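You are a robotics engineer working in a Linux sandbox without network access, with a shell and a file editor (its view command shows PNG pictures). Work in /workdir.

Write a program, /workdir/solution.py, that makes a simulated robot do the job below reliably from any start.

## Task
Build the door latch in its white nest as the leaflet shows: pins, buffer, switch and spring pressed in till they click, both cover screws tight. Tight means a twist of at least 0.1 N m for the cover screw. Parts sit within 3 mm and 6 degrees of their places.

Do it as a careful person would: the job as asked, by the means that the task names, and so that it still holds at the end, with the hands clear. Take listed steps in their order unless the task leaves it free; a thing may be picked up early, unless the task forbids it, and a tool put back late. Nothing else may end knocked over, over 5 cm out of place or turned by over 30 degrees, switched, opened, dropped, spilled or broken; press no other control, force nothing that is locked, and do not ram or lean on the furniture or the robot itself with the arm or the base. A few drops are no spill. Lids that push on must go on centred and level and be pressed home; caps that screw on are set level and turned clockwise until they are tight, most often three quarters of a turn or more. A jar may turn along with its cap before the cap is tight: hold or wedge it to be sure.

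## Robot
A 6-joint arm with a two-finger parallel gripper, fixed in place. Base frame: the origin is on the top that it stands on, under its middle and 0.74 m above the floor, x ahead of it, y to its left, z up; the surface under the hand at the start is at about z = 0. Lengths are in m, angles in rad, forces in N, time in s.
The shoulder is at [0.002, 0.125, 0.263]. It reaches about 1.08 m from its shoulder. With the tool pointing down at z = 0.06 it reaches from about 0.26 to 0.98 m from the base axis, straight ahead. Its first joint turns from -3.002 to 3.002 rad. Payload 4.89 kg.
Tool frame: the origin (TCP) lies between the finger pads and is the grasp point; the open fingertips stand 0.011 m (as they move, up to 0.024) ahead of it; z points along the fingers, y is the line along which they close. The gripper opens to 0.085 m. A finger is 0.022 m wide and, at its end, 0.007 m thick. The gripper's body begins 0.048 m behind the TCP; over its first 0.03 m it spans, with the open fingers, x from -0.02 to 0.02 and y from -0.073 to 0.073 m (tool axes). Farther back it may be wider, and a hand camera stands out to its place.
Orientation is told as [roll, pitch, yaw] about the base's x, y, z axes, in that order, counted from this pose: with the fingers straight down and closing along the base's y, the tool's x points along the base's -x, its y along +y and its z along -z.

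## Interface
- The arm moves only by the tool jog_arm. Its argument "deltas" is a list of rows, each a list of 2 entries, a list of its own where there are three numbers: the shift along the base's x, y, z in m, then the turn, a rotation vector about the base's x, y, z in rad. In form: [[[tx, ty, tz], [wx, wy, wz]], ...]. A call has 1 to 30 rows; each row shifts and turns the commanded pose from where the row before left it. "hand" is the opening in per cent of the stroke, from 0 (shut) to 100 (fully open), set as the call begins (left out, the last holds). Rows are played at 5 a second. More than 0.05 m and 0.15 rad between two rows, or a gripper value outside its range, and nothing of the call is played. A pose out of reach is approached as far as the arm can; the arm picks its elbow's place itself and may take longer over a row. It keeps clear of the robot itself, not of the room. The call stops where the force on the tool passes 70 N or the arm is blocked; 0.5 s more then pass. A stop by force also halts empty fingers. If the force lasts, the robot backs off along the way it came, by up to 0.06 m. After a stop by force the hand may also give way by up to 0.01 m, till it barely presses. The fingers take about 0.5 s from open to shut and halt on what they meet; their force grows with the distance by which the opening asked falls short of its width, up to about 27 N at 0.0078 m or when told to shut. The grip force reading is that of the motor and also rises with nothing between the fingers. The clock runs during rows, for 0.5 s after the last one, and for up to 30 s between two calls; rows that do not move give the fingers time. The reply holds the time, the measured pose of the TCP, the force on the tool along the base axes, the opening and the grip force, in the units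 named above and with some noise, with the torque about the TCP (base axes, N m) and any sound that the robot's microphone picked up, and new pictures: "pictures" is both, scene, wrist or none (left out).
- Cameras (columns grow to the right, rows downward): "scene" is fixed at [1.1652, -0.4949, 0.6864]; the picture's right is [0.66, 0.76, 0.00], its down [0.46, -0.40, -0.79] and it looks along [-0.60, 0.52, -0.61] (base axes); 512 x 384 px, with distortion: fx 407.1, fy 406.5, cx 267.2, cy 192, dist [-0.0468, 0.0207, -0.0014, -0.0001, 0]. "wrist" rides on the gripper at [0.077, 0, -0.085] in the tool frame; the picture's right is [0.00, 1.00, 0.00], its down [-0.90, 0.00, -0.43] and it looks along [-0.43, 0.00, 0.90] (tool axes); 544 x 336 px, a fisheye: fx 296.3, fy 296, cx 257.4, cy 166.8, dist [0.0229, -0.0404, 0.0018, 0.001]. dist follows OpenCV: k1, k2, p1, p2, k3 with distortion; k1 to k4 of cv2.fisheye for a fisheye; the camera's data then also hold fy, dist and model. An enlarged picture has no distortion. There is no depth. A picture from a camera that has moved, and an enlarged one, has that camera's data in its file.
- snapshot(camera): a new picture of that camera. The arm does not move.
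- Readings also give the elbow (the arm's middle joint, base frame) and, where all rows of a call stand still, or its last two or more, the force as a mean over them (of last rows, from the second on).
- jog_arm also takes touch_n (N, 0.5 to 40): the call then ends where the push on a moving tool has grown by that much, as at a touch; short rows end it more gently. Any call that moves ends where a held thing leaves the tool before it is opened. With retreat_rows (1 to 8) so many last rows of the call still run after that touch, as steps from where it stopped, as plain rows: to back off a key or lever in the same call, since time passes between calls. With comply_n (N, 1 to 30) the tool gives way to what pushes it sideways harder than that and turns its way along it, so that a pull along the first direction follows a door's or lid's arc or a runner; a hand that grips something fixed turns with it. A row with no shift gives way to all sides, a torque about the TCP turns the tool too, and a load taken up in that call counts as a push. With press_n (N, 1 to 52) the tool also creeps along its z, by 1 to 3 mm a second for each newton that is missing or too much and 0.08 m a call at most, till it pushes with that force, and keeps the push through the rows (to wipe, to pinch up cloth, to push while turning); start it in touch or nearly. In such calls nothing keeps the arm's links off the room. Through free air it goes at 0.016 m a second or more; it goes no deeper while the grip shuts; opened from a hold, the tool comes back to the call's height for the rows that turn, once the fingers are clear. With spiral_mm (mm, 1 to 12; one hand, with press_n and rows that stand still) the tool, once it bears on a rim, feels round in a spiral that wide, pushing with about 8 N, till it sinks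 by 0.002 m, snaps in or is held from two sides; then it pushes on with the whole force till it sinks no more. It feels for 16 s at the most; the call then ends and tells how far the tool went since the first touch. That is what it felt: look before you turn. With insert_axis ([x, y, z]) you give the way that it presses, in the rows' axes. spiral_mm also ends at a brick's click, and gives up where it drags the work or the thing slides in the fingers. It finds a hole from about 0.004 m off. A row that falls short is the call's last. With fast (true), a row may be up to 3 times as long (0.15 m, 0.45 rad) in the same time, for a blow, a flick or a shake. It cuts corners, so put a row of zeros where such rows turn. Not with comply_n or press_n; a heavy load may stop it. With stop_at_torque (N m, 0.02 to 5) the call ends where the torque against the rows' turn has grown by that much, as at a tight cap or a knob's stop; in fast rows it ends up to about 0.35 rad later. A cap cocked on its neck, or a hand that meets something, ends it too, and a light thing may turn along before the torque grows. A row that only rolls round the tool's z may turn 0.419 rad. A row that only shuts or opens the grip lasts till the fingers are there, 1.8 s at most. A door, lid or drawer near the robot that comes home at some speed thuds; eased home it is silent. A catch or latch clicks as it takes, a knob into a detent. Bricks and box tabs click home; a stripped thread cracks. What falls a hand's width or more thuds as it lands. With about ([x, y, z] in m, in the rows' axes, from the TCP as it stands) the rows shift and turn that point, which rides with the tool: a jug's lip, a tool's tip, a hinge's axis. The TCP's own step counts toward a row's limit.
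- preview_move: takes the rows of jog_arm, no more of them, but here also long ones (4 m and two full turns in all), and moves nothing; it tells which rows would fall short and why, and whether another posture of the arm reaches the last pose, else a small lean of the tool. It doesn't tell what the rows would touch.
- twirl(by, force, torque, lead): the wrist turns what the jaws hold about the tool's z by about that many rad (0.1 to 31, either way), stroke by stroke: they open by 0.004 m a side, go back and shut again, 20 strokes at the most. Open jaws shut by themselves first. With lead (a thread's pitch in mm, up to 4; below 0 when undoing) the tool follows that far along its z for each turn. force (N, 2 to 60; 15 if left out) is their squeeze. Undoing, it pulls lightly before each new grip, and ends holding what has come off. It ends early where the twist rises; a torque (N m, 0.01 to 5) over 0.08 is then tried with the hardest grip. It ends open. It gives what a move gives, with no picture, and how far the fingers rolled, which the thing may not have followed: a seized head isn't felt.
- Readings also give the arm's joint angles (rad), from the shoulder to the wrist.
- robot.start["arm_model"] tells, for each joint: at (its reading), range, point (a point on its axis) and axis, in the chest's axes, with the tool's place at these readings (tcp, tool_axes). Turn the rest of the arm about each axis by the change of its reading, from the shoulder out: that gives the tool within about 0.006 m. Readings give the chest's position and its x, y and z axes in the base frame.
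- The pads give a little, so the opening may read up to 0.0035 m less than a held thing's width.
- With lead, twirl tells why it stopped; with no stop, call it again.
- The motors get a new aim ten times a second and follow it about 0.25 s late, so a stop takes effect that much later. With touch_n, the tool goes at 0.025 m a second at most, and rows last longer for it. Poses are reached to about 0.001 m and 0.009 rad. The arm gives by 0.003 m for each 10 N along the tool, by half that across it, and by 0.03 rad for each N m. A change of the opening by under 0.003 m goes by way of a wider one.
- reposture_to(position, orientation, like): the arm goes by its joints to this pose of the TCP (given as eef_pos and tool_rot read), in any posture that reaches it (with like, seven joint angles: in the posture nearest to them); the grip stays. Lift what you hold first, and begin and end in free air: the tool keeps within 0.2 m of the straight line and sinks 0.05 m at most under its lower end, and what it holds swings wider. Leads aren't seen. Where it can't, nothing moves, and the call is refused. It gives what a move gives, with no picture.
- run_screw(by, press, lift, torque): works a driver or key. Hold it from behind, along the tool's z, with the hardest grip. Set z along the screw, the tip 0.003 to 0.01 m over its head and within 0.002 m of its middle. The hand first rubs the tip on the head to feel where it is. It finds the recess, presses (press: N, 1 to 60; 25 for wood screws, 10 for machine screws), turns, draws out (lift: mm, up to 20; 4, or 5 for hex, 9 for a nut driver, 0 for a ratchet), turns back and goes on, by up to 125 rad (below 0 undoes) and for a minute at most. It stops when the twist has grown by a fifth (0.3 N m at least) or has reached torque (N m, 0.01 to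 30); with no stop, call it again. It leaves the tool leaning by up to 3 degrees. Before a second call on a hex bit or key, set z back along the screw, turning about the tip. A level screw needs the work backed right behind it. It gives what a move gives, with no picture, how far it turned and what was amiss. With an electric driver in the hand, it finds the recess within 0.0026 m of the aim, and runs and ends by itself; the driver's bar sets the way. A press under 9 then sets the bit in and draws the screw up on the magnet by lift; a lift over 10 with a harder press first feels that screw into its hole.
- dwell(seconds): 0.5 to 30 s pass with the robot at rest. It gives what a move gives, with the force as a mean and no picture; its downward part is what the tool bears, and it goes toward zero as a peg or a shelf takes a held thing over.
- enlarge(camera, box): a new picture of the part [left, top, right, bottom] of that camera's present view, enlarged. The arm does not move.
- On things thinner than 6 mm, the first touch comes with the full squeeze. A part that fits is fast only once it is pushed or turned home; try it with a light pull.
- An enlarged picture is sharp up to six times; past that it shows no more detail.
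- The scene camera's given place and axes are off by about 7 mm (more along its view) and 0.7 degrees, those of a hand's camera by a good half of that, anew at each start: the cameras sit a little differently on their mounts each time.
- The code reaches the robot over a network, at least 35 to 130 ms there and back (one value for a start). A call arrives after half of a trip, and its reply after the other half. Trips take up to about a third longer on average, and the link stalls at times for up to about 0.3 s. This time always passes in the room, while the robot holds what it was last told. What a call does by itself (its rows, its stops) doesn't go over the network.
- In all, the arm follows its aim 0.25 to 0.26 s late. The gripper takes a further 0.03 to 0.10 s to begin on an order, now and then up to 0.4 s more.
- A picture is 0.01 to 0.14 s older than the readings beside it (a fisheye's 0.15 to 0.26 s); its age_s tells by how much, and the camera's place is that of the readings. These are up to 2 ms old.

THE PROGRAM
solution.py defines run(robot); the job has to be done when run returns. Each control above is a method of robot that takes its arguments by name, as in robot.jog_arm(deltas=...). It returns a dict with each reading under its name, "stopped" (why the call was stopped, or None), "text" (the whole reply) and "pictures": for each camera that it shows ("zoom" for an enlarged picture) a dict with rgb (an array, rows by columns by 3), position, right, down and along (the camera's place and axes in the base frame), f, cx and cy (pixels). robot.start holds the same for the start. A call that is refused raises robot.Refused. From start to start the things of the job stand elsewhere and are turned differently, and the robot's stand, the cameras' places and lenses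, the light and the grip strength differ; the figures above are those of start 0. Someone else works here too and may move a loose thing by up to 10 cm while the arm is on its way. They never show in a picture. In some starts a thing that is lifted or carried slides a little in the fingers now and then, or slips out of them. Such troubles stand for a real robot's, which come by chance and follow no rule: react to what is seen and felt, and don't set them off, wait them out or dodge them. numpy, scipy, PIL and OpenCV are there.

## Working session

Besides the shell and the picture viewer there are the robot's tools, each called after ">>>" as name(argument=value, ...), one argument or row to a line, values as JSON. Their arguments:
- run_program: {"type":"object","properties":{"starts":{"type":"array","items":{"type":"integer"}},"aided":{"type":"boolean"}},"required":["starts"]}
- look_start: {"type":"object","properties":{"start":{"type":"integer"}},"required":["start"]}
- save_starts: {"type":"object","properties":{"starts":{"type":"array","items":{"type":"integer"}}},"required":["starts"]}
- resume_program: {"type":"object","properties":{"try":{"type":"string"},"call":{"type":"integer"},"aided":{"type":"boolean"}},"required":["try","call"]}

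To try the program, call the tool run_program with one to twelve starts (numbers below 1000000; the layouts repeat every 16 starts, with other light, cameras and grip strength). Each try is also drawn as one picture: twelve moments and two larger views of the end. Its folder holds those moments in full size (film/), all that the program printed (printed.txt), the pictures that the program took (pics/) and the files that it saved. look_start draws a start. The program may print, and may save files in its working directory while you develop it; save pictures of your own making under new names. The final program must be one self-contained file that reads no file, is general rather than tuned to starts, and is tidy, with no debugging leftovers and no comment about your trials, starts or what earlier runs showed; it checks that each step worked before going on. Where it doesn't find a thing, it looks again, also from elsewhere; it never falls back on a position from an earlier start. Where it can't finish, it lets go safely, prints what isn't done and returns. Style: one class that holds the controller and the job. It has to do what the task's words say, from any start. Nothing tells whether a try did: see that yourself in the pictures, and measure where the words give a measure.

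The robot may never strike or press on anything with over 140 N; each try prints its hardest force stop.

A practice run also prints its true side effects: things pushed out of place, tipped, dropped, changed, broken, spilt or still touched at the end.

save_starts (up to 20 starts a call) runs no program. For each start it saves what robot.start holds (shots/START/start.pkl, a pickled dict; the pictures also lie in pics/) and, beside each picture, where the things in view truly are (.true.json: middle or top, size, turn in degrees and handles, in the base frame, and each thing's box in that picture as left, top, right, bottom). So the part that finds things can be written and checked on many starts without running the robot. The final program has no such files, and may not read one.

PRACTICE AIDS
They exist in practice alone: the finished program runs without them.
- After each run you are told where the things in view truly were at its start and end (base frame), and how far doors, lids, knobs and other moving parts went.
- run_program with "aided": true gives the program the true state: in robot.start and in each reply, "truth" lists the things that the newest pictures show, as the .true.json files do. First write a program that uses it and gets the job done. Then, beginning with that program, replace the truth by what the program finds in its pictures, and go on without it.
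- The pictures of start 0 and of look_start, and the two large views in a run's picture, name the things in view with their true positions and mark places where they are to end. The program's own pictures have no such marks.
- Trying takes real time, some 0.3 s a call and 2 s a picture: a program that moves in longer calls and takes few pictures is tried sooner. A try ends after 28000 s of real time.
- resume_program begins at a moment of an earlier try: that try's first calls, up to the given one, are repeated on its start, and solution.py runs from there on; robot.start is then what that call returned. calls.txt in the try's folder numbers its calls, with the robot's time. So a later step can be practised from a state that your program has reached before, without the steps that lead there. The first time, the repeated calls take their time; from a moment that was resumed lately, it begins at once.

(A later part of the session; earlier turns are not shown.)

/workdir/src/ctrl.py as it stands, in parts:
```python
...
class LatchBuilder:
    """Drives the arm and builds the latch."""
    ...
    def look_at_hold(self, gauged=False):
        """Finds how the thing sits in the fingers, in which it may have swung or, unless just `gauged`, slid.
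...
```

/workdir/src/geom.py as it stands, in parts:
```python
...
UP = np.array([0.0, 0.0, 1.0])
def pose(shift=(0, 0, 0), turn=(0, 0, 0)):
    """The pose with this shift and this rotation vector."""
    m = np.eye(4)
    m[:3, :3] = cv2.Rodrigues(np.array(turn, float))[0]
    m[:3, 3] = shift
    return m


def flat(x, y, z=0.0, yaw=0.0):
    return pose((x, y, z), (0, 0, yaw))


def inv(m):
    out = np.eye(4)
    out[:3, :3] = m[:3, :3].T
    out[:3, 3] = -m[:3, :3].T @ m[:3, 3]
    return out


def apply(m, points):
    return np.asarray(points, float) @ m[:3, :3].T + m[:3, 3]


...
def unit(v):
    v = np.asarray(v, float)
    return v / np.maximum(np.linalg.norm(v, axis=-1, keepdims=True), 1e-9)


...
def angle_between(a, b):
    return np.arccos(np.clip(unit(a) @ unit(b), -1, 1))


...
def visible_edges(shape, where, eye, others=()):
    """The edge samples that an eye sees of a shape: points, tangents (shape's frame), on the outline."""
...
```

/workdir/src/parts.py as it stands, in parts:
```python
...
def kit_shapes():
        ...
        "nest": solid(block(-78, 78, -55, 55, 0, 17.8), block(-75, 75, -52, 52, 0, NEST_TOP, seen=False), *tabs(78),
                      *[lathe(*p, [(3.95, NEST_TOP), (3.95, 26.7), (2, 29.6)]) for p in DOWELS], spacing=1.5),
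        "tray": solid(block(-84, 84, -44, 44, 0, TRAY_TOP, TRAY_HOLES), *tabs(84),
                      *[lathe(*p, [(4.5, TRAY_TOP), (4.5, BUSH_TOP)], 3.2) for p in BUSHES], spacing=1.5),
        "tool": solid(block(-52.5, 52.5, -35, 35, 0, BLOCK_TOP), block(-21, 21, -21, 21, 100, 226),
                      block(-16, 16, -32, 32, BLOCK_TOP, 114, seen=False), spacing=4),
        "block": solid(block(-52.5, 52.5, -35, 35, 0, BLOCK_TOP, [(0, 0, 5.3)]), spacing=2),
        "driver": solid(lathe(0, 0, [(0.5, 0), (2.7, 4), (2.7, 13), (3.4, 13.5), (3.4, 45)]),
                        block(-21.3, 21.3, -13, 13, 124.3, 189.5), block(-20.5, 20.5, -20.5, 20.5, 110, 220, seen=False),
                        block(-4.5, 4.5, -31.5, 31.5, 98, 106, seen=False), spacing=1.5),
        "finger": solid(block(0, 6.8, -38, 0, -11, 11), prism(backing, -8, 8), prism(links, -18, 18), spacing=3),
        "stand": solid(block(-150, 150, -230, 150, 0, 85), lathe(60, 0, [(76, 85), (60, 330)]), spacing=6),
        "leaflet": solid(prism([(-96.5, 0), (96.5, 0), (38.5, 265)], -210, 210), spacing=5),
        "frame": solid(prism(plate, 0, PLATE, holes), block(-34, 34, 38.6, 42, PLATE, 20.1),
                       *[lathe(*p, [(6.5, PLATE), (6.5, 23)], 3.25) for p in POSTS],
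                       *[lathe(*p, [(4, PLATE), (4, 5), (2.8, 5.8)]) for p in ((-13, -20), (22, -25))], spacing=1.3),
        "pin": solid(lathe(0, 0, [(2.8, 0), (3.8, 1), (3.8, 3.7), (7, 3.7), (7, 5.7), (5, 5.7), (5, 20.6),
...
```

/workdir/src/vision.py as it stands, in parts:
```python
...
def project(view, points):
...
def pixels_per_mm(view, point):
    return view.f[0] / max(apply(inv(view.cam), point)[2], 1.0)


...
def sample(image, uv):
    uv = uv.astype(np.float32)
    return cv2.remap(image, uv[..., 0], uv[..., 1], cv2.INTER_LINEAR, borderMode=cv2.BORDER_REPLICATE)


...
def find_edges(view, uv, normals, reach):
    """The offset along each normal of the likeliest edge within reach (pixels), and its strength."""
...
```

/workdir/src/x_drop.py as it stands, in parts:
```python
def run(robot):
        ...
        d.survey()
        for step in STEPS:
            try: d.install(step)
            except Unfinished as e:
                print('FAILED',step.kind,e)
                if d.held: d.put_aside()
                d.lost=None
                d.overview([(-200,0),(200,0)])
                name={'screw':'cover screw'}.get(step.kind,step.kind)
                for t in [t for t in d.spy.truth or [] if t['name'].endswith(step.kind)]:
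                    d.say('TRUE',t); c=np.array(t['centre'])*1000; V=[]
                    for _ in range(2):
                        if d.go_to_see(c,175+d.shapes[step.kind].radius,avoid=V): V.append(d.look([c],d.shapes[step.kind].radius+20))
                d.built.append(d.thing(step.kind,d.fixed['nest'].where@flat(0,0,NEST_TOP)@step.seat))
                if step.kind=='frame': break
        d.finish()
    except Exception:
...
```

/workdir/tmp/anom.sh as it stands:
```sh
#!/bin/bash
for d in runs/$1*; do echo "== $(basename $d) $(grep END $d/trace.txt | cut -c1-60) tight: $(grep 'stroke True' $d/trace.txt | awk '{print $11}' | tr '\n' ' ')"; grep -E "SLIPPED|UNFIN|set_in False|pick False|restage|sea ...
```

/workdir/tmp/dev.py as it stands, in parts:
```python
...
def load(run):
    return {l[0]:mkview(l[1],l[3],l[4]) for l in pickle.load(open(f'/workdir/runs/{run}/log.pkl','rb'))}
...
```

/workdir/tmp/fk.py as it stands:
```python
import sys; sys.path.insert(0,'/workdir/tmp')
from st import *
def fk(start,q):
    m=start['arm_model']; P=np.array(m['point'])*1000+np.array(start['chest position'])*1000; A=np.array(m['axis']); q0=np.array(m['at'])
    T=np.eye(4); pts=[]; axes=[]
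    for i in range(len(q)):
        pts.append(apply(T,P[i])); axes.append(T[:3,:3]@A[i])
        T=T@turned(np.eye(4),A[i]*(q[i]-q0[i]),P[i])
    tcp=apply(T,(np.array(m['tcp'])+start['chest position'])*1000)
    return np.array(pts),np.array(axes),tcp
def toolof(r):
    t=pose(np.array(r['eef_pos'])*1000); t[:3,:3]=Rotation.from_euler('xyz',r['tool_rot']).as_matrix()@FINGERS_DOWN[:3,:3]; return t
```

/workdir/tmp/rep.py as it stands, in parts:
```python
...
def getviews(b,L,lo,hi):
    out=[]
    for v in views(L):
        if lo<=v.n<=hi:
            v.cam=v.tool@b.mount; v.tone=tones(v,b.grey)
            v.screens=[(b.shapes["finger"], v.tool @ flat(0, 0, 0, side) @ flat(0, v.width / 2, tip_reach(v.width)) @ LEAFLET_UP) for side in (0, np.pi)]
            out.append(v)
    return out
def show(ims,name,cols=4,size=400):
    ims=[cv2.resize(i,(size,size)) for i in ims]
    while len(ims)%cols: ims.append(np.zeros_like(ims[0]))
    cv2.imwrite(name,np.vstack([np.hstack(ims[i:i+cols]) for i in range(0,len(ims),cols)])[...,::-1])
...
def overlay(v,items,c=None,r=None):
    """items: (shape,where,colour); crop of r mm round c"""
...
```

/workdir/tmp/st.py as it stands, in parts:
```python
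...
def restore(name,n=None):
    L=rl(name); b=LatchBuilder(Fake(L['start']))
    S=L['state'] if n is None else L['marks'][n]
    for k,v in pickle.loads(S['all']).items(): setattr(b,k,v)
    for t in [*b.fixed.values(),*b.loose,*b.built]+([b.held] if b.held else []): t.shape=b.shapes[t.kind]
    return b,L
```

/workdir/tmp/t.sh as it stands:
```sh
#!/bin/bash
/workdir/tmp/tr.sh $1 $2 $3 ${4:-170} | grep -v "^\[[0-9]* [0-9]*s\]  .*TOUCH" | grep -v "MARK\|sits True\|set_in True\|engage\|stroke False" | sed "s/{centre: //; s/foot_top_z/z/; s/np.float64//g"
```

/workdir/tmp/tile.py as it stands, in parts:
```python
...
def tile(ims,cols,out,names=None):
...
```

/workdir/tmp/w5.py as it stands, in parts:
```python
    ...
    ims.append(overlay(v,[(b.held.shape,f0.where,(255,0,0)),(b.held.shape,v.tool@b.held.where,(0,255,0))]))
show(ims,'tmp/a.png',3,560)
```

View /workdir/runs/039_start59/film.png

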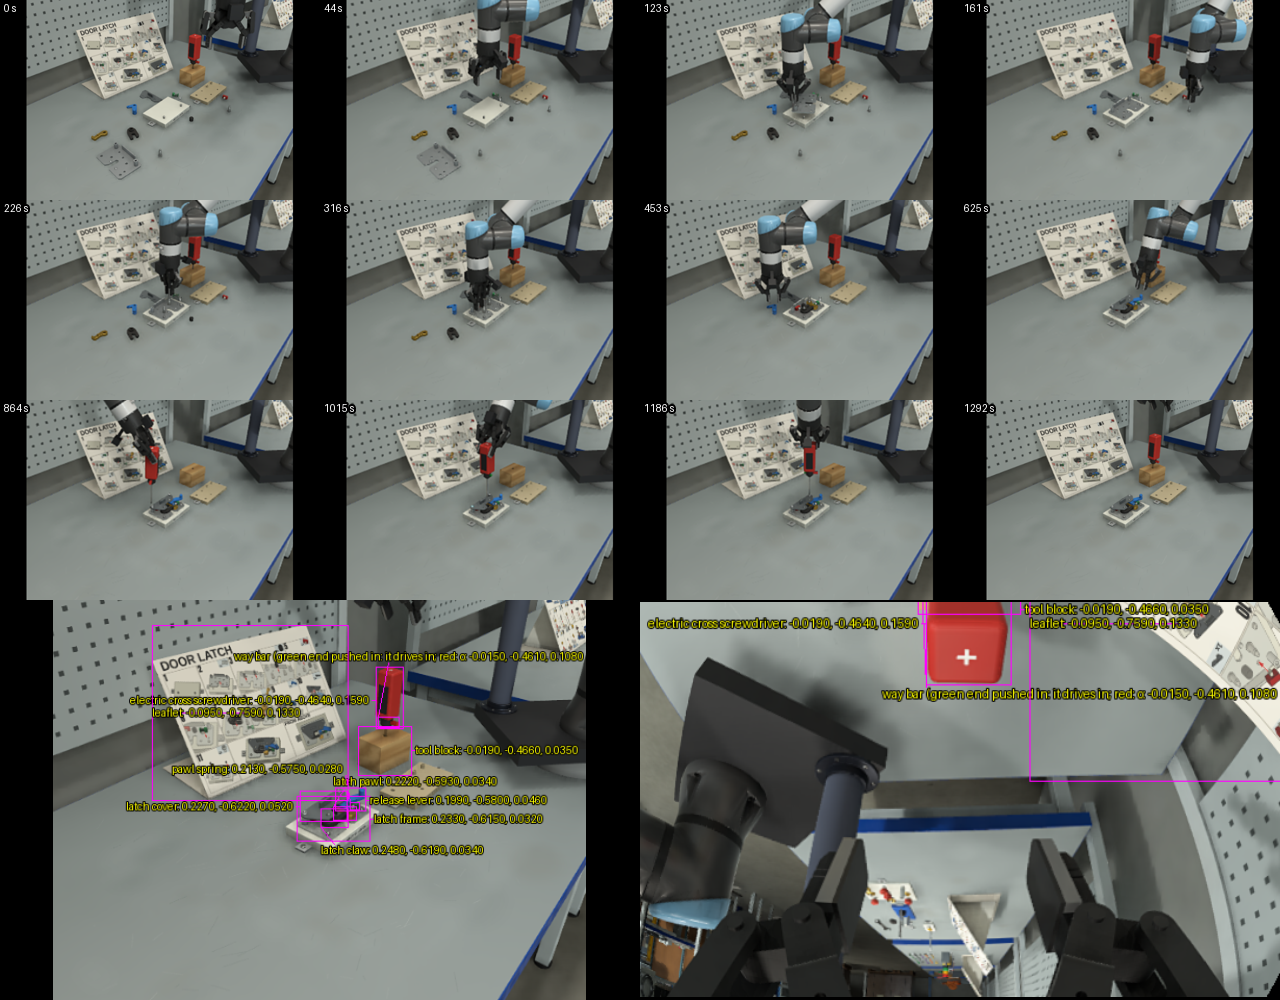

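```bash
cd /workdir; sed -i 's/|return_driver\.\*\\n//; s/print \$11/print $12/' tmp/anom.sh; grep -E "gauge_tip|engage|stroke|look_at_hold|free_turn|take_driver|close_on|drive " runs/039_start59/trace.txt | awk '$1+0>=0' | sed -n '/42.5\|42 /,$p' | cut -c1-135 | sed 's/np.float64//g' | head -90
```

```text
[309 686s] close_on True 41.7 42 0.35 0.41 -0.15 /0.0 0.1 0.5; 
[311 690s] take_driver None 
[311 690s] free_turn 250.49 -671.75 50.08 /0.0 0.0 75.0; 4.71 
[314 700s] look_at_hold -3.69 -1.38 1.36 /0.3 -1.2 -0.3; 0.87 
[318 706s] look_at_hold -0.05 0.07 -0.18 /0.0 0.2 0.0; 0.87 
[318 706s] gauge_tip 98.00 -1.31 164.81 /-0.2 -149.0 -0.5; 
[324 714s] look_at_hold 0.14 -0.15 -0.05 /0.1 0.1 0.1; 0.86 
[331 737s] look_at_hold -0.04 0.06 0.03 /0.0 -0.0 0.1; 0.86 
[335 742s] look_at_hold 0.01 0.02 -0.00 /-0.0 0.0 -0.0; 0.88 
[340 763s] look_at_hold 0.10 0.05 -0.04 /-0.0 0.0 0.0; 0.9 
[340 763s] engage 5.66 level 3.56 -1.88 -0.11 26.03 /-0.2 0.2 0.2; [ 0.  -0.6 -2.6] 
[341 764s] free_turn 250.49 -671.75 50.08 /0.0 0.0 75.0; 4.71 
[343 766s] look_at_hold -0.13 -0.17 0.05 /0.1 -0.1 0.0; 0.8 
[347 773s] look_at_hold 0.10 0.17 -0.17 /-0.1 0.1 -0.0; 0.87 
[347 773s] gauge_tip 98.31 -1.32 164.85 /0.2 -148.8 -0.6; 
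[354 781s] look_at_hold 0.05 -0.05 -0.06 /0.0 0.0 0.0; 0.88 
[356 784s] engage 5.31 level 4.56 1.04 0.21 5.31 /-0.1 -0.1 0.1; [0.3 1.2 3.9] 
[357 788s] stroke False 0.93 2.15 2.75 /0.5 -0.7 90.1; 4.71 0.006 [-3.1  0.3  0.8] 
[362 795s] look_at_hold 1.57 0.26 -0.06 /-0.1 0.1 0.1; 0.84 
[369 804s] engage 5.55 level 4.56 -1.16 0.17 5.55 /0.2 0.2 0.2; [0.  0.8 4.2] 
[370 808s] stroke False 1.52 -0.66 4.66 /-0.7 0.1 90.2; 4.71 -0.0 [0.8 0.7 3.1] 
[373 814s] engage 5.75 level 4.8 0.96 -0.44 5.75 /-0.0 -0.4 -0.2; [-0.2  1.2  4.1] 
[374 818s] stroke False 0.73 -1.44 2.75 /0.1 0.1 90.1; 4.71 0.02 [ 0.5 -0.5 -3.1] 
[379 826s] engage 0.85 level 5.0 -0.94 0.12 0.85 /0.2 0.2 -0.0; [-0.4 -0.3 -2.6] 
[380 828s] free_turn 250.49 -671.75 50.08 /0.0 0.0 75.0; 4.71 
[382 830s] look_at_hold 5.24 0.22 -0.76 /-0.0 1.0 0.1; 0.79 
[386 836s] look_at_hold -0.82 0.02 0.28 /-0.0 -0.3 -0.0; 0.83 
[386 836s] gauge_tip 104.54 -0.87 164.55 /0.4 -148.0 -0.4; 
[389 840s] engage 3.38 level 5.0 0.23 -0.08 3.38 /0.1 -0.1 -0.3; [0.1 1.2 4.3] 
[390 844s] stroke False 0.80 0.86 3.28 /0.2 -0.1 90.0; 4.71 -0.04 [-0.4  0.   5.4] 
[395 851s] look_at_hold 0.63 -0.05 0.28 /0.1 -0.3 0.2; 0.77 
[399 857s] engage 3.54 level 2.63 -0.62 0.46 3.54 /0.1 0.2 -0.1; [0.2 0.7 3.7] 
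[400 861s] stroke False 3.43 0.76 0.05 /-0.7 -0.6 90.1; 4.71 0.008 [ 1.7  1.4 -2.1] 
[404 868s] engage -2.07 level 2.79 -0.70 -0.80 -2.07 /0.0 0.1 0.3; [ 0.1  0.3 -3.2] 
[405 870s] free_turn 250.49 -671.75 50.08 /0.0 0.0 75.0; 4.71 
[407 872s] look_at_hold -0.13 -0.16 0.48 /0.0 -0.5 -0.1; 0.69 
[411 878s] look_at_hold 2.36 0.28 -0.91 /-0.1 0.9 -0.0; 0.77 
[411 878s] gauge_tip 107.92 -0.80 165.25 /0.5 -147.9 -0.4; 
[414 882s] engage 2.39 level 2.79 0.06 -0.24 2.39 /0.0 0.1 -0.3; [0.2 0.8 3.5] 
[415 886s] stroke False -0.69 -0.96 -1.00 /0.0 0.2 90.2; 4.71 -0.042 [ 1.2  0.1 -3.7] 
[419 893s] engage -3.43 level 1.64 -0.12 -0.16 -3.43 /0.0 -0.2 0.1; [-0.6 -0.7 -3.2] 
[420 895s] free_turn 250.49 -671.75 50.08 /0.0 0.0 75.0; 4.71 
[422 897s] look_at_hold 7.00 0.15 -4.83 /-0.1 2.5 -0.0; 0.78 
[426 903s] look_at_hold -1.48 -0.03 0.53 /0.0 -0.5 0.0; 0.79 
[426 903s] gauge_tip 113.88 -0.69 161.61 /0.4 -145.8 -0.3; 
[428 906s] engage 0.53 level 1.64 1.48 -0.36 0.53 /-0.3 -0.4 0.1; [0.  1.  4.5] 
[429 911s] stroke False 1.16 2.44 0.32 /0.7 -1.2 90.3; 4.71 0.007 [-2.5  0.6  5.8] 
[434 918s] look_at_hold 0.84 0.11 0.59 /0.0 -0.4 0.1; 0.85 
[437 928s] engage -3.5 level -0.22 -4.11 3.65 -3.50 /0.5 0.6 0.3; [-0.2  0.4 -3. ] 
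[438 929s] free_turn 250.49 -671.75 50.08 /0.0 0.0 75.0; 4.71 
[440 931s] look_at_hold 0.12 0.04 0.08 /-0.0 0.1 -0.0; 0.82 
[444 937s] look_at_hold 0.20 0.04 -0.38 /-0.0 0.3 -0.0; 0.79 
[444 937s] gauge_tip 115.43 -0.51 162.48 /0.5 -145.9 -0.2; 
[448 942s] look_at_hold -0.01 -0.07 -0.02 /0.0 -0.0 -0.0; 0.83 
[453 964s] engage -0.86 level -0.22 3.24 -0.04 -0.86 /0.3 0.6 1.4; [0.7 0.1 3.5] 
[454 969s] stroke False 0.56 1.25 -1.76 /0.9 1.0 90.1; 4.71 -0.017 [-0.4 -0.3  0.5] 
[460 978s] look_at_hold 1.65 -0.14 -0.21 /0.0 0.2 -0.0; 0.81 
[467 988s] engage -1.92 level -1.61 1.56 -0.41 -1.92 /-0.2 -0.5 -0.2; [-0.5  2.2  3.3] 
[468 993s] stroke False 0.32 0.06 -1.73 /0.5 -0.6 90.2; 4.71 0.059 [-0.8  0.3  3.1] 
[472 1000s] engage -1.19 level -2.4 1.31 -0.19 -1.19 /-0.0 -0.1 0.1; [1.4 0.4 3.4] 
[477 1006s] stroke True -0.27 -0.85 -1.38 /-0.4 0.1 -38.8; 0.68 0.279 [-1.4  1.   9.8] 
[478 1008s] drive None cpu5
[478 1008s] free_turn 176.85 -598.31 50.08 /0.0 0.0 -45.0; 3.67 
[480 1012s] look_at_hold -0.57 0.74 2.59 /-0.3 -1.0 0.0; 0.91 
[484 1018s] look_at_hold -0.18 0.16 -0.01 /-0.2 -0.0 -0.2; 0.88 
[484 1018s] gauge_tip 116.39 0.19 164.95 /0.0 -146.7 0.2; 
[486 1021s] engage 2.8 level 2.89 2.51 -0.02 2.80 /0.0 -0.5 -0.1; [ 0.3 -0.8  4.7] 
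[487 1024s] stroke False 1.20 -0.30 3.28 /-1.2 -0.0 -179.8; 3.14 -0.003 [-0.8  1.8  5.1] 
[495 1035s] engage 3.49 level 2.3 -1.09 0.60 3.49 /0.2 0.3 -0.2; [0.6 1.1 3.1] 
[496 1038s] stroke False -0.79 -0.10 3.36 /-0.0 0.6 179.8; 3.15 -0.024 [0.5 0.2 5.3] 
[499 1043s] engage 3.73 level 2.99 0.79 0.70 3.73 /0.1 -0.2 0.2; [1.7 0.6 4.3] 
[500 1046s] stroke False 0.59 0.16 3.70 /-0.8 -0.6 -179.8; 3.14 0.013 [-1.1  0.7  4.8] 
[503 1052s] engage 3.96 level 3.23 -0.01 1.00 3.96 /0.3 0.0 -0.2; [1.  1.6 5.4] 
[504 1054s] stroke False -0.46 -0.12 3.83 /-0.3 -0.7 -179.9; 3.14 0.015 [-1.2  0.5  4. ] 
[507 1060s] engage 4.14 level 3.46 0.45 0.76 4.14 /0.4 -0.1 0.3; [2.  0.  4.8] 
[508 1062s] stroke False 0.51 0.09 4.24 /-0.1 -0.6 -179.8; 3.14 -0.025 [-0.6 -0.6  6.9] 
[510 1066s] engage 4.65 level 3.64 -0.02 0.64 4.65 /0.2 0.0 -0.0; [0.6 0.9 4.4] 
[511 1069s] stroke False -0.19 -0.07 4.24 /-0.1 -0.2 -179.9; 3.14 0.027 [-0.3 -1.3  4. ] 
[514 1074s] engage 4.74 level 4.15 0.18 0.76 4.74 /0.3 -0.1 0.1; [0.2 1.3 3.6] 
[515 1077s] stroke False -0.10 -0.27 4.83 /0.4 0.7 179.9; 3.14 0.044 [-1.5  1.2  4.1] 
[518 1082s] engage 5.14 level 4.24 0.18 0.33 5.14 /0.3 -0.1 0.1; [0.8 1.4 4.2] 
[519 1085s] stroke False 0.67 0.03 5.24 /-0.2 -0.6 -179.7; 3.14 -0.008 [-0.4  0.   4.8] 
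[521 1089s] engage 5.44 level 4.64 0.10 0.85 5.44 /0.4 -0.1 0.1; [0.  0.  3.7] 
[522 1092s] stroke False -0.39 -0.25 5.44 /-0.3 -0.9 -180.0; 3.14 -0.043 [-0.3  1.5  3.8] 
[525 1097s] engage 5.74 level 4.94 0.74 0.56 5.74 /0.2 -0.1 0.1; [0.7 0.  5.6] 
[526 1100s] stroke False 0.75 -0.40 5.73 /-0.3 -0.6 -179.8; 3.14 -0.002 [-1.1 -0.6  4. ] 
[530 1106s] engage 6.15 level 5.24 -0.44 0.75 6.15 /0.2 0.0 0.3; [-0.5  1.1  3.8] 
[532 1111s] stroke False -0.61 -0.23 5.02 /0.6 0.8 178.7; 3.16 0.059 [-0.4  1.4  6.9] 
[536 1117s] engage 5.53 level 5.65 0.93 0.62 5.53 /0.2 -0.2 0.2; [ 0.4 -0.6  3. ] 
[540 1122s] stroke True 1.37 -0.73 5.32 /0.3 -0.5 -33.9; 0.59 0.288 [-0.3 -0.1  8.2] 
```

```bash
cd /workdir; export OMP_NUM_THREADS=1 OPENBLAS_NUM_THREADS=1; cat > tmp/w7.py <<'E'
import sys; sys.path.insert(0,'tmp')
from rep import *
run=sys.argv[1]; ns=eval(sys.argv[2])
b,L=restore(run,None)
L['views']=[x for x in L['views'] if x['n'] in ns]
V=getviews(b,L,0,9999); ims=[]
for v,raw in zip(V,L['views']):
    w=v.tool@raw['held'][1]
    s=min(b.built[-2:],key=lambda t:np.linalg.norm((t.where-w)[:2,3]))
    sw=flat(*s.where[:2,3],float(sys.argv[3]))
    im=overlay(v,[(b.shapes['driver'],w,(255,0,0)),(s.shape,sw,(0,255,0))],w[:3,3]-(0,0,10),22); cv2.putText(im,str(v.n),(5,25),0,0.9,(255,255,0),2); ims.append(im)
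    print(v.n,w[:3,3].round(1),[ (t['name'][-8:],t['centre'],t.get('tilt')) for t in raw['truth'] if 'shaft' in t['name'] or 'cover screw' in t['name']], apply(w,(0,0,49)).round(1))
show(ims,'tmp/a.png',4,420)
E
python3 tmp/w7.py 039_start59 "[324,331,335,340,354,362,395,434]" 40; for d in runs/039*; do echo -n "$(basename $d) "; grep -E "look_at_hold|engage|gauge_tip" $d/trace.txt | awk '/gauge_tip/{printf " G";n=0;next} /look_at_hold/{n++;next} /engage/{printf "%d",n;n=0}'; echo; done
```

```text
324 [ 250.7 -671.6   74.8] [('er screw', [0.25, -0.672, 0.048], 0), ('er screw', [0.177, -0.598, 0.047], 0), ('er shaft', [0.25, -0.674, 0.124], None)] [ 250.7 -671.4  123.8]
331 [ 250.2 -670.4   75.6] [('er screw', [0.25, -0.672, 0.048], 0), ('er screw', [0.177, -0.598, 0.047], 0), ('er shaft', [0.249, -0.672, 0.125], None)] [ 250.  -670.3  124.6]
335 [ 249.7 -671.8   74.7] [('er screw', [0.25, -0.672, 0.048], 0), ('er screw', [0.177, -0.598, 0.047], 0), ('er shaft', [0.249, -0.674, 0.124], None)] [ 249.9 -671.8  123.7]
340 [ 250.  -673.7   76.1] [('er screw', [0.25, -0.672, 0.048], 0), ('er screw', [0.177, -0.598, 0.047], 0), ('er shaft', [0.249, -0.676, 0.125], None)] [ 249.9 -673.5  125.1]
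354 [ 249.5 -672.4   75.3] [('er screw', [0.25, -0.672, 0.048], 0), ('er screw', [0.177, -0.598, 0.047], 0), ('er shaft', [0.249, -0.674, 0.124], None)] [ 249.8 -672.3  124.3]
362 [ 250.5 -672.    76. ] [('er screw', [0.251, -0.672, 0.047], 0), ('er screw', [0.177, -0.598, 0.047], 0), ('er shaft', [0.25, -0.674, 0.124], None)] [ 250.6 -671.8  125. ]
395 [ 250.4 -671.6   73.1] [('er screw', [0.25, -0.672, 0.045], 0), ('er screw', [0.177, -0.598, 0.047], 0), ('er shaft', [0.249, -0.676, 0.121], None)] [ 250.6 -671.6  122.1]
434 [ 249.9 -671.3   71.8] [('er screw', [0.25, -0.672, 0.043], 0), ('er screw', [0.177, -0.598, 0.047], 0), ('er shaft', [0.249, -0.674, 0.119], None)] [ 250.  -671.4  120.8]
039_start48  G00010001 G00011010
039_start50  G00000010 G00001000
039_start51  G00000000 G00000000
039_start52  G00000000 G00000000
039_start53  G00000000 G00000000
039_start54  G00003000 G00000000
039_start56  G004 G0002001 G101001 G0011
039_start57  G00000000 G00000000
039_start59  G4 G1100 G010 G00 G01 G110 G000000000000 G000100 G0
039_start60  G00000000 G00004 G0010
039_start61  G00000100 G00000000
039_start62  G01000131 G010101301
```

View /workdir/tmp/a.png

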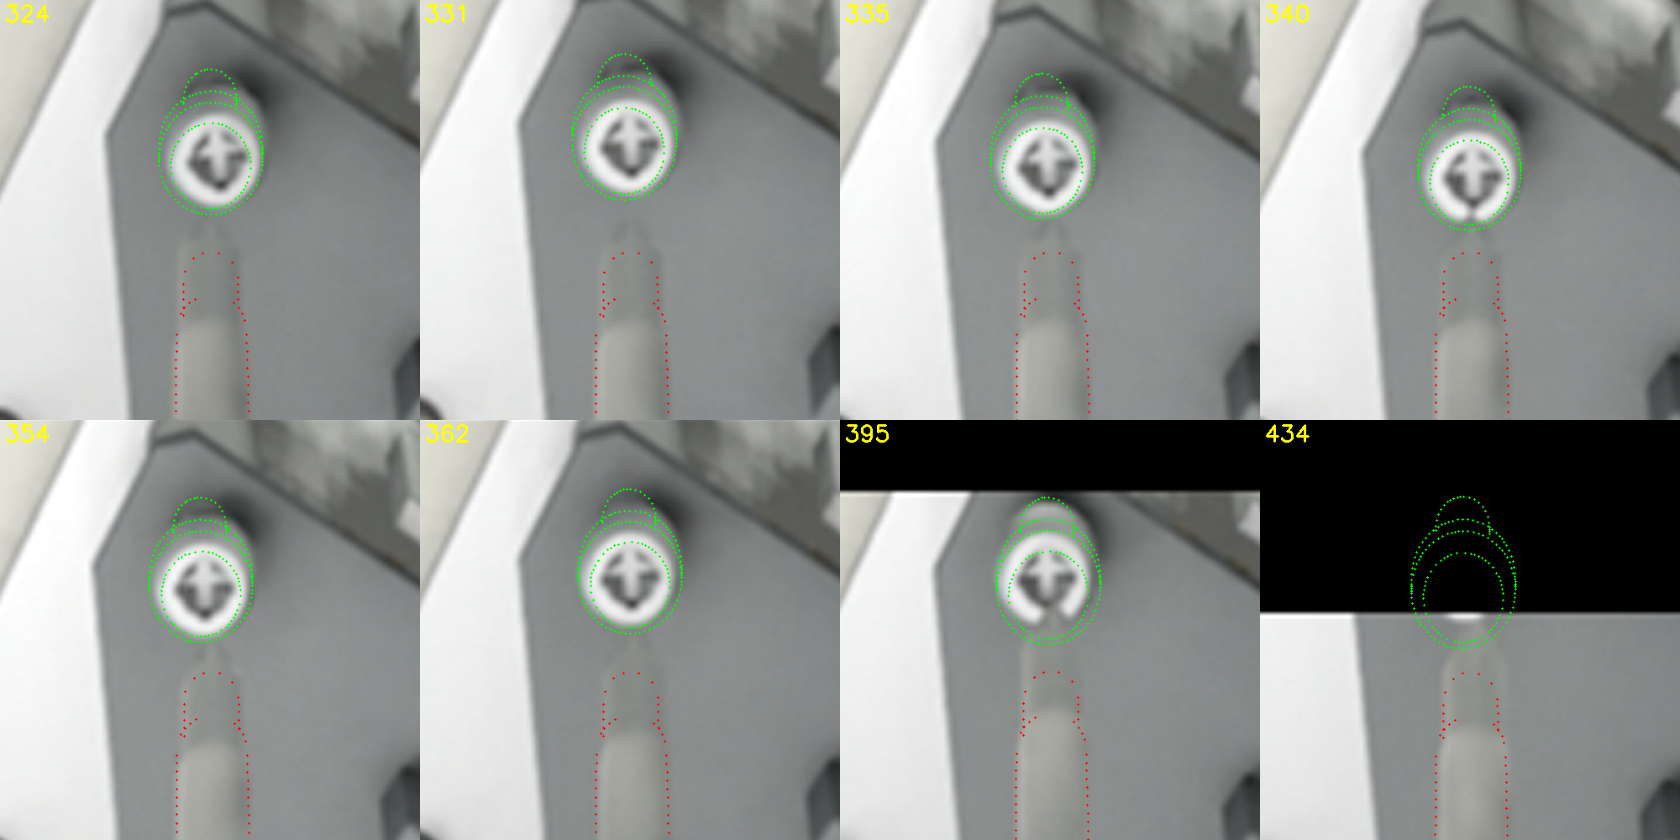

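```bash
cd /workdir; export OMP_NUM_THREADS=1 OPENBLAS_NUM_THREADS=1; cat > tmp/w8.py <<'E'
import sys; sys.path.insert(0,'tmp')
from rep import *
ims=[]
for run,k in eval(sys.argv[1]):
    b,L=restore(run,None)
    raws=[x for x in L['views'] if x['held'] and x['held'][0]=='driver']
    L['views']=[raws[k]]; raw=raws[k]
    v=getviews(b,L,0,9999)[0]
    w=v.tool@raw['held'][1]
    im=cv2.resize(v.rgb,(900,900),interpolation=cv2.INTER_CUBIC); im=np.clip((im/255.)**0.75*255,0,255).astype(np.uint8); s=900/len(v.rgb)
    for u in project(v,apply(w,visible_edges(b.shapes['driver'],w,v.cam[:3,3],v.screens)[0])): cv2.circle(im,(int((u[0]+.5)*s),int((u[1]+.5)*s)),1,(0,255,0),-1)
    ims.append(im[:,250:650]); print(run,raw['n'],v.rgb.shape,pixels_per_mm(v,w[:3,3]))
cv2.imwrite('tmp/a.png',np.hstack(ims)[...,::-1])
E
python3 tmp/w8.py "[('039_start59',2),('039_start59',0),('039_start56',2),('039_start62',2),('039_start51',2)]"
```

```text
039_start59 324 (544, 544, 3) 2.1310969154025305
039_start59 314 (544, 544, 3) 2.133481124430997
039_start56 408 (544, 544, 3) 2.368938135509982
039_start62 346 (544, 544, 3) 2.3340420520345604
039_start51 417 (544, 544, 3) 2.5450590988387747
```

View /workdir/tmp/a.png

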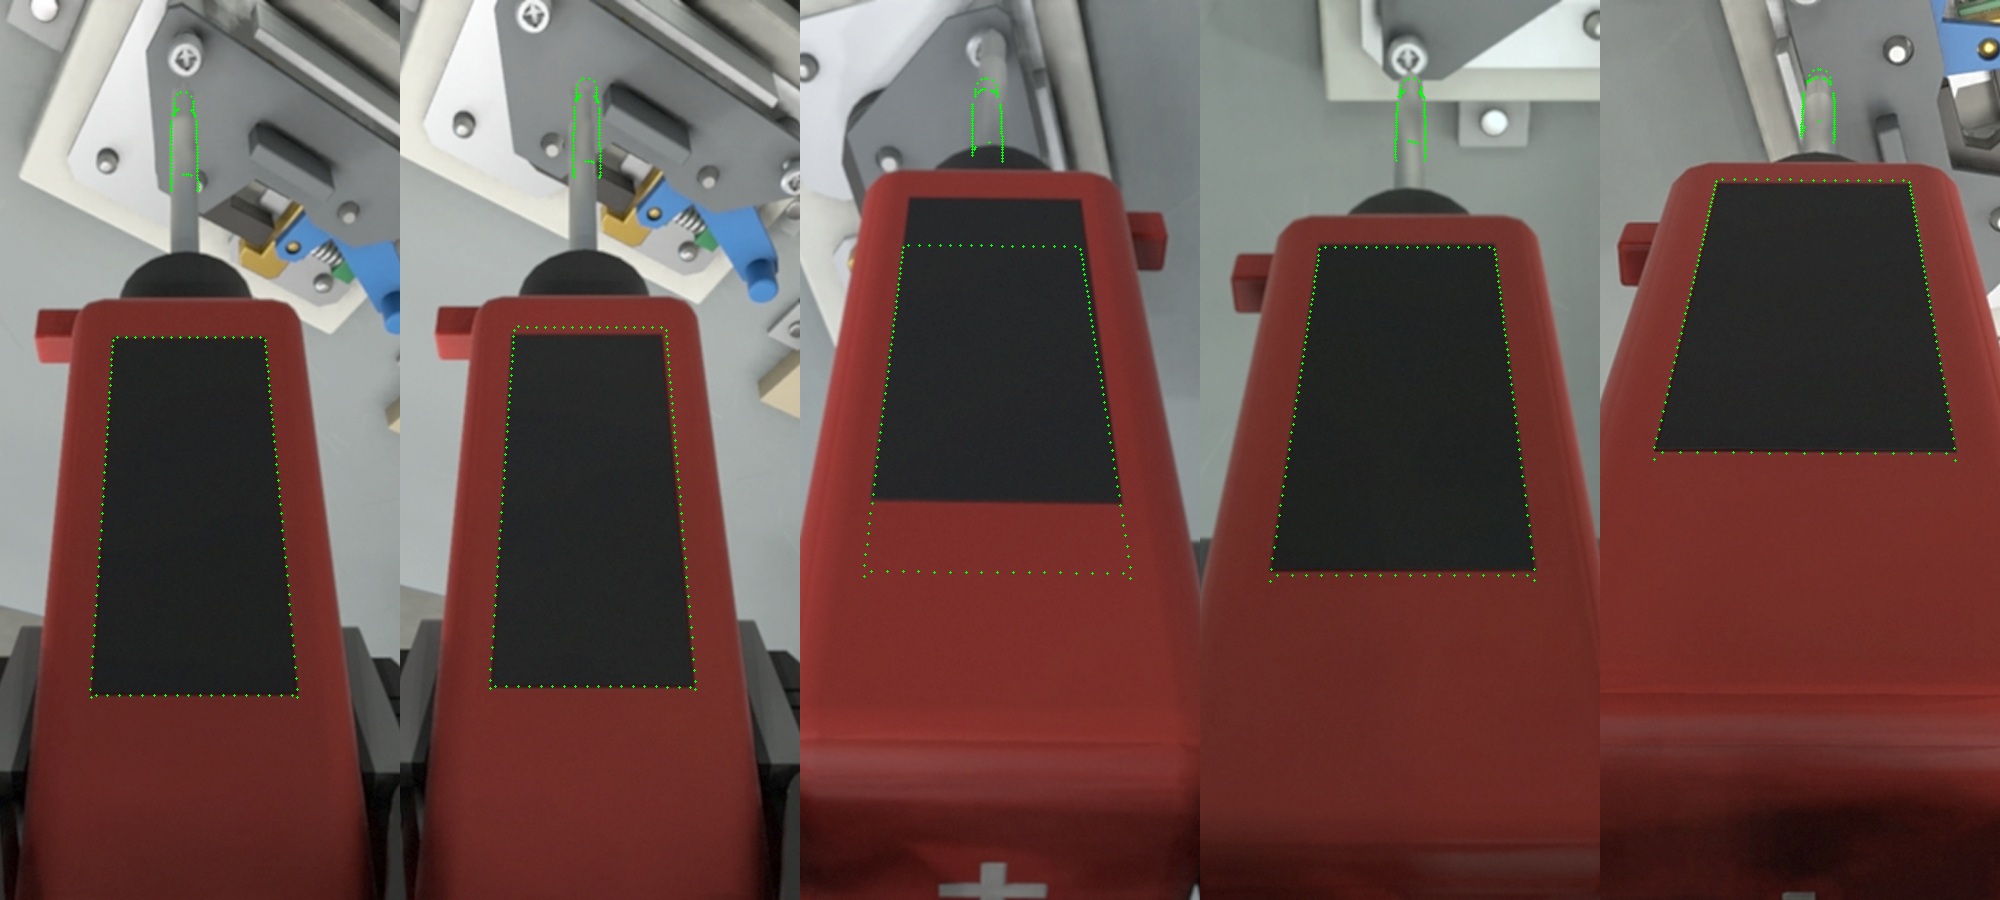

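```bash
cd /workdir; export OMP_NUM_THREADS=1 OPENBLAS_NUM_THREADS=1; cat > tmp/w9.py <<'E'
import sys; sys.path.insert(0,'tmp')
from rep import *
import glob,os,pickle
out=[]
for d in sorted(glob.glob('runs/039_*')+glob.glob('runs/038_start39')+glob.glob('runs/036_start3[01]')):
    run=os.path.basename(d)
    b,L=restore(run,None)
    L['views']=[x for x in L['views'] if x['held'] and x['held'][0]=='driver']
    V=getviews(b,L,0,9999); rows=[]
    for i,(v,raw) in enumerate(zip(V,L['views'])):
        T=[np.array(t['centre'])*1000 for t in raw['truth'] if 'shaft' in t['name']]
        if not T: continue
        w=raw['held'][1]
        b.held=Bag(kind='driver',shape=b.shapes['driver'],where=w.copy(),width=raw['width']); b.tool=v.tool; b.look=lambda *a,**k:v
        a=LatchBuilder.look_at_hold(b)
        W=v.tool@b.held.where
        sgn=np.sign(apply(inv(W),v.cam[:3,3])[0])
        e=(apply(inv(W),T[0])-(0,0,49))*(sgn,sgn,1)
        rows.append(e)
        v.screens=None; v.tone=None; v.img=None; v.free=None
        if len(rows)<9: out.append(dict(run=run,n=v.n,rgb=v.rgb,cam=v.cam,tool=v.tool,f=v.f,c=v.c,W=W,T=T[0],w=w,width=raw['width'],C=[np.array(t['centre'])*1000 for t in raw['truth'] if t['name'].endswith('screwdriver')]))
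    rows=np.array(rows)
    print(run,'pitch',round(np.degrees(angle_between(w[:3,2],-UP))),len(rows),np.median(rows,0).round(1),rows.std(0).round(1),flush=True)
pickle.dump(out,open('tmp/drv.pkl','wb'))
E
python3 tmp/w9.py
```

```text
036_start30 pitch 10 39 [ 0.2 -0.1 -1. ] [1.7 0.3 1.5]
036_start31 pitch 14 12 [ 0.  -0.  -0.5] [1.4 0.4 0.8]
038_start39 pitch 7 7 [ 0.5 -0.1  0.2] [0.3 0.5 0.4]
039_start48 pitch 9 10 [ 1.   0.2 -0.3] [0.4 0.3 0.3]
039_start50 pitch 0 7 [ 0.6 -0.1  0.1] [0.3 0.3 0.1]
039_start51 pitch 1 5 [ 0.6 -0.1 -0.1] [0.3 0.2 0.3]
039_start52 pitch 7 5 [ 0.6 -0.3  0.2] [0.3 0.2 0.3]
039_start53 pitch 0 5 [ 0.2  0.1 -0.1] [0.2 0.3 0.4]
039_start54 pitch 1 8 [ 0.1 -0.2 -0.8] [0.8 0.3 0.7]
039_start56 pitch 11 22 [1.5 0.1 0.7] [1.1 0.3 1. ]
039_start57 pitch 0 5 [0.2 0.4 0. ] [0.1 0.2 0.2]
039_start59 pitch 31 30 [ 2.1 -0.2 -0.1] [1.1 0.3 0.5]
039_start60 pitch 0 12 [ 0.   0.1 -0.5] [0.9 0.3 1.2]
039_start61 pitch 1 6 [ 0.2  0.2 -0.3] [0.4 0.2 0.4]
039_start62 pitch 11 18 [ 1.2 -0.2 -0.1] [0.4 0.3 0.3]
```

```bash
cd /workdir; export OMP_NUM_THREADS=1 OPENBLAS_NUM_THREADS=1; cat > tmp/w10.py <<'E'
import sys; sys.path.insert(0,'tmp')
from rep import *
import pickle
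from scipy.optimize import least_squares
D=pickle.load(open('tmp/drv.pkl','rb'))
obs=[]
for d in D:
    if not d['C']: continue
    v=Bag(rgb=d['rgb'],img=cv2.GaussianBlur(np.sqrt(d['rgb'].astype(np.float32)+8)*16,(0,0),0.9),cam=d['cam'],f=d['f'],c=d['c'],model=None)
    W=d['W']
    if apply(inv(W),v.cam[:3,3])[0]<0: W=W@flat(0,0,0,np.pi)
    G={}
    lines={'z0':((21.3,-11,124.3),(21.3,11,124.3)),'z1':((21.3,-11,189.5),(21.3,11,189.5)),'l':((21.3,-13,128),(21.3,-13,186)),'r':((21.3,13,128),(21.3,13,186))}
    ok=True
    for k,(a,b_) in lines.items():
        P=apply(W,np.linspace(a,b_,12)); uv=project(v,P); t=unit(uv[-1]-uv[0]); n=np.tile(t[::-1]*(-1,1),(12,1))
        off,s=find_edges(v,uv,n,4); G[k]=(uv+n*off[:,None])[s>3]; ok&=len(G[k])>8
    # nose: far dark arc
    P=apply(W,np.array([(15*np.cos(a),15*np.sin(a),88) for a in np.radians([-40,-30,-20,20,30,40])])); uv=project(v,P)
    pts=[]
    dark=v.rgb.max(2).astype(np.float32)
    for u in uv:
        col=sample(dark,np.array([[(u[0],y) for y in np.arange(u[1]-25,u[1]+30,0.25)]]))[0]
        lo=col.min(); idx=np.flatnonzero(col<lo+18)
        if lo<60 and idx[0]>12:
            hi=col[idx[0]-12]; i=idx[0]
            while i>0 and col[i]<(lo+hi)/2: i-=1
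            if hi>lo+50: pts.append((u[0],u[1]-25+0.25*i))
    G['nose']=np.array(pts).reshape(-1,2)
    pitch=np.degrees(angle_between(d['w'][:3,2],-UP))
    if ok and np.linalg.norm(apply(W,(0,0,49))-d['T'])<4: obs.append((v,W,G,d['T'],d['C'][0],pitch,d['run']))
obs=obs[::2]; print(len(obs),[len(o[2]['nose']) for o in obs])
print('C in model',np.mean([apply(inv(o[1]),o[4]) for o in obs],0),np.std([apply(inv(o[1]),o[4]) for o in obs],0))
def ldist(p,a,b): t=unit(b-a); return (p-a)@(t[::-1]*(-1,1))
def res(x,split=False):
    X,hw,z0,z1,r,zn,zc,zs=x[:8]; out=[]; nose=[]
    for i,(v,W,G,T,C,pitch,run) in enumerate(obs):
        q=x[8+6*i:14+6*i]; w=W@pose((0,0,150))@pose(q[:3],q[3:]/100)@pose((0,0,-150))
        c=project(v,apply(w,np.array([(X,-hw,z0),(X,hw,z0),(X,-hw,z1),(X,hw,z1)])))
        out+=[ldist(G['z0'],c[0],c[1])/0.7,ldist(G['z1'],c[2],c[3])/0.7,ldist(G['l'],c[0],c[2])/0.7,ldist(G['r'],c[1],c[3])/0.7]
        arc=project(v,apply(w,np.array([(r*np.cos(a),r*np.sin(a),zn) for a in np.radians(np.linspace(-70,70,30))]))); arc=arc[np.argsort(arc[:,0])]
        nose.append((G['nose'][:,1]-np.interp(G['nose'][:,0],arc[:,0],arc[:,1]))/0.8); out.append(nose[-1])
        out+=[(apply(inv(w),T)-(0,0,zs))/0.45,(apply(inv(w),C)-(0,0,zc))/(0.6,3,0.45)]
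    out.append([(zs-49)/0.05])
    return nose if split else np.concatenate(out)
x0=np.r_[21.3,13,124.3,189.5,16,88,153,49,np.zeros(6*len(obs))]
s=least_squares(res,x0,loss='soft_l1',max_nfev=25,x_scale='jac'); print(s.x[:8].round(2),np.sqrt(np.mean(s.fun**2)))
for o,n in list(zip(obs,res(s.x,True)))[::4]: print(o[6],round(o[5]),n.round(1))
E
time python3 tmp/w10.py
```

```text
45 [6, 6, 4, 6, 6, 6, 6, 6, 6, 5, 6, 6, 3, 5, 6, 6, 5, 6, 6, 5, 6, 6, 6, 6, 5, 6, 6, 5, 5, 4, 6, 5, 6, 6, 6, 6, 6, 5, 6, 6, 6, 6, 6, 6, 6]
C in model [  0.1    0.04 152.72] [0.42 0.38 0.47]
[ 21.91  12.88 126.35 190.06  13.19  91.32 152.81  49.  ] 2.8345904953227747
036_start30 12 [-2.5 -1.7 -0.7 -0.8 -1.8 -2.4]
036_start31 12 [-24.1 -14.8  -8.   -8.1 -15.  -24.5]
038_start39 7 [ 9.2 17.2 -3.5 -2.9 17.3  9.6]
039_start48 8 [-2.1 -3.  15.2]
039_start50 0 [ 7.  12.6 13.   7.3 -0.7]
039_start52 8 [12.7 -3.  -2.  -2.1 -3.2 12.3]
039_start53 0 [ 5.4 10.9 11.   5.7 -2. ]
039_start56 12 [-2.1 -1.4 -0.5 -1.1 -2.4]
039_start59 32 [-0.9 -0.1  0.9  0.8  0.  -0.5]
039_start60 0 [-5.4  2.8  8.6  8.5  2.7 -5.6]
039_start61 1 [-1.1  7.  13.1 12.9  6.8 -1.5]
039_start62 11 [-1.6 -1.7 -1.  -1.7 -2.6 21.3]
real	0m32.021s
user	0m31.676s
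sys	0m0.256s
```

```bash
cd /workdir; export OMP_NUM_THREADS=1 OPENBLAS_NUM_THREADS=1; sed -i "s/; out.append(nose\[-1\])//; s/^obs=obs\[::2\];/obs=obs[::1];/; s/^for o,n in list.*//; s/out.append(\[(zs-49)\/0.05\])/out.append([(zs-49)\/0.05,r-16,zn-88])/" tmp/w10.py; time python3 tmp/w10.py | tail -1
```

```text
[ 21.36  12.99 125.12 189.43  16.    88.   152.86  49.  ] 0.2754449443205668
real	2m10.507s
user	2m10.127s
sys	0m0.328s
```

```bash
cd /workdir; export OMP_NUM_THREADS=1 OPENBLAS_NUM_THREADS=1; sed -i 's/block(-21.3, 21.3, -13, 13, 124.3, 189.5)/block(-21.35, 21.35, -13, 13, 125.1, 189.45)/' src/parts.py; sed -i "s/^pickle.dump.*//" tmp/w9.py; python3 tmp/w9.py
```

```text
036_start30 pitch 10 39 [ 0.  -0.1  0.2] [0.9 0.3 0.8]
036_start31 pitch 14 12 [-0.2  0.1 -0.4] [1.4 0.4 0.7]
038_start39 pitch 7 7 [-0.1 -0.2  0.3] [0.3 0.5 0.4]
039_start48 pitch 9 10 [ 0.4  0.1 -0.2] [0.5 0.3 0.3]
039_start50 pitch 0 7 [ 0.1 -0.1  0.1] [0.3 0.3 0.3]
039_start51 pitch 1 5 [-0.  -0.1  0. ] [0.3 0.2 0.2]
039_start52 pitch 7 5 [ 0.  -0.3  0.2] [0.3 0.2 0.3]
039_start53 pitch 0 5 [-0.3  0.1 -0. ] [0.2 0.3 0.4]
039_start54 pitch 1 8 [-0.4 -0.2 -0.3] [0.6 0.3 0.7]
039_start56 pitch 11 22 [0.8 0.1 0.8] [1.4 0.4 1.1]
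039_start57 pitch 0 5 [-0.3  0.4  0.1] [0.1 0.3 0.2]
039_start59 pitch 31 30 [ 0.9 -0.2  0.4] [1.  0.3 0.5]
039_start60 pitch 0 12 [-0.3  0.  -0.2] [0.7 0.2 1.1]
039_start61 pitch 1 6 [-0.3  0.2 -0. ] [0.2 0.2 0.4]
039_start62 pitch 11 18 [ 0.5 -0.1  0.1] [0.8 0.3 0.5]
```

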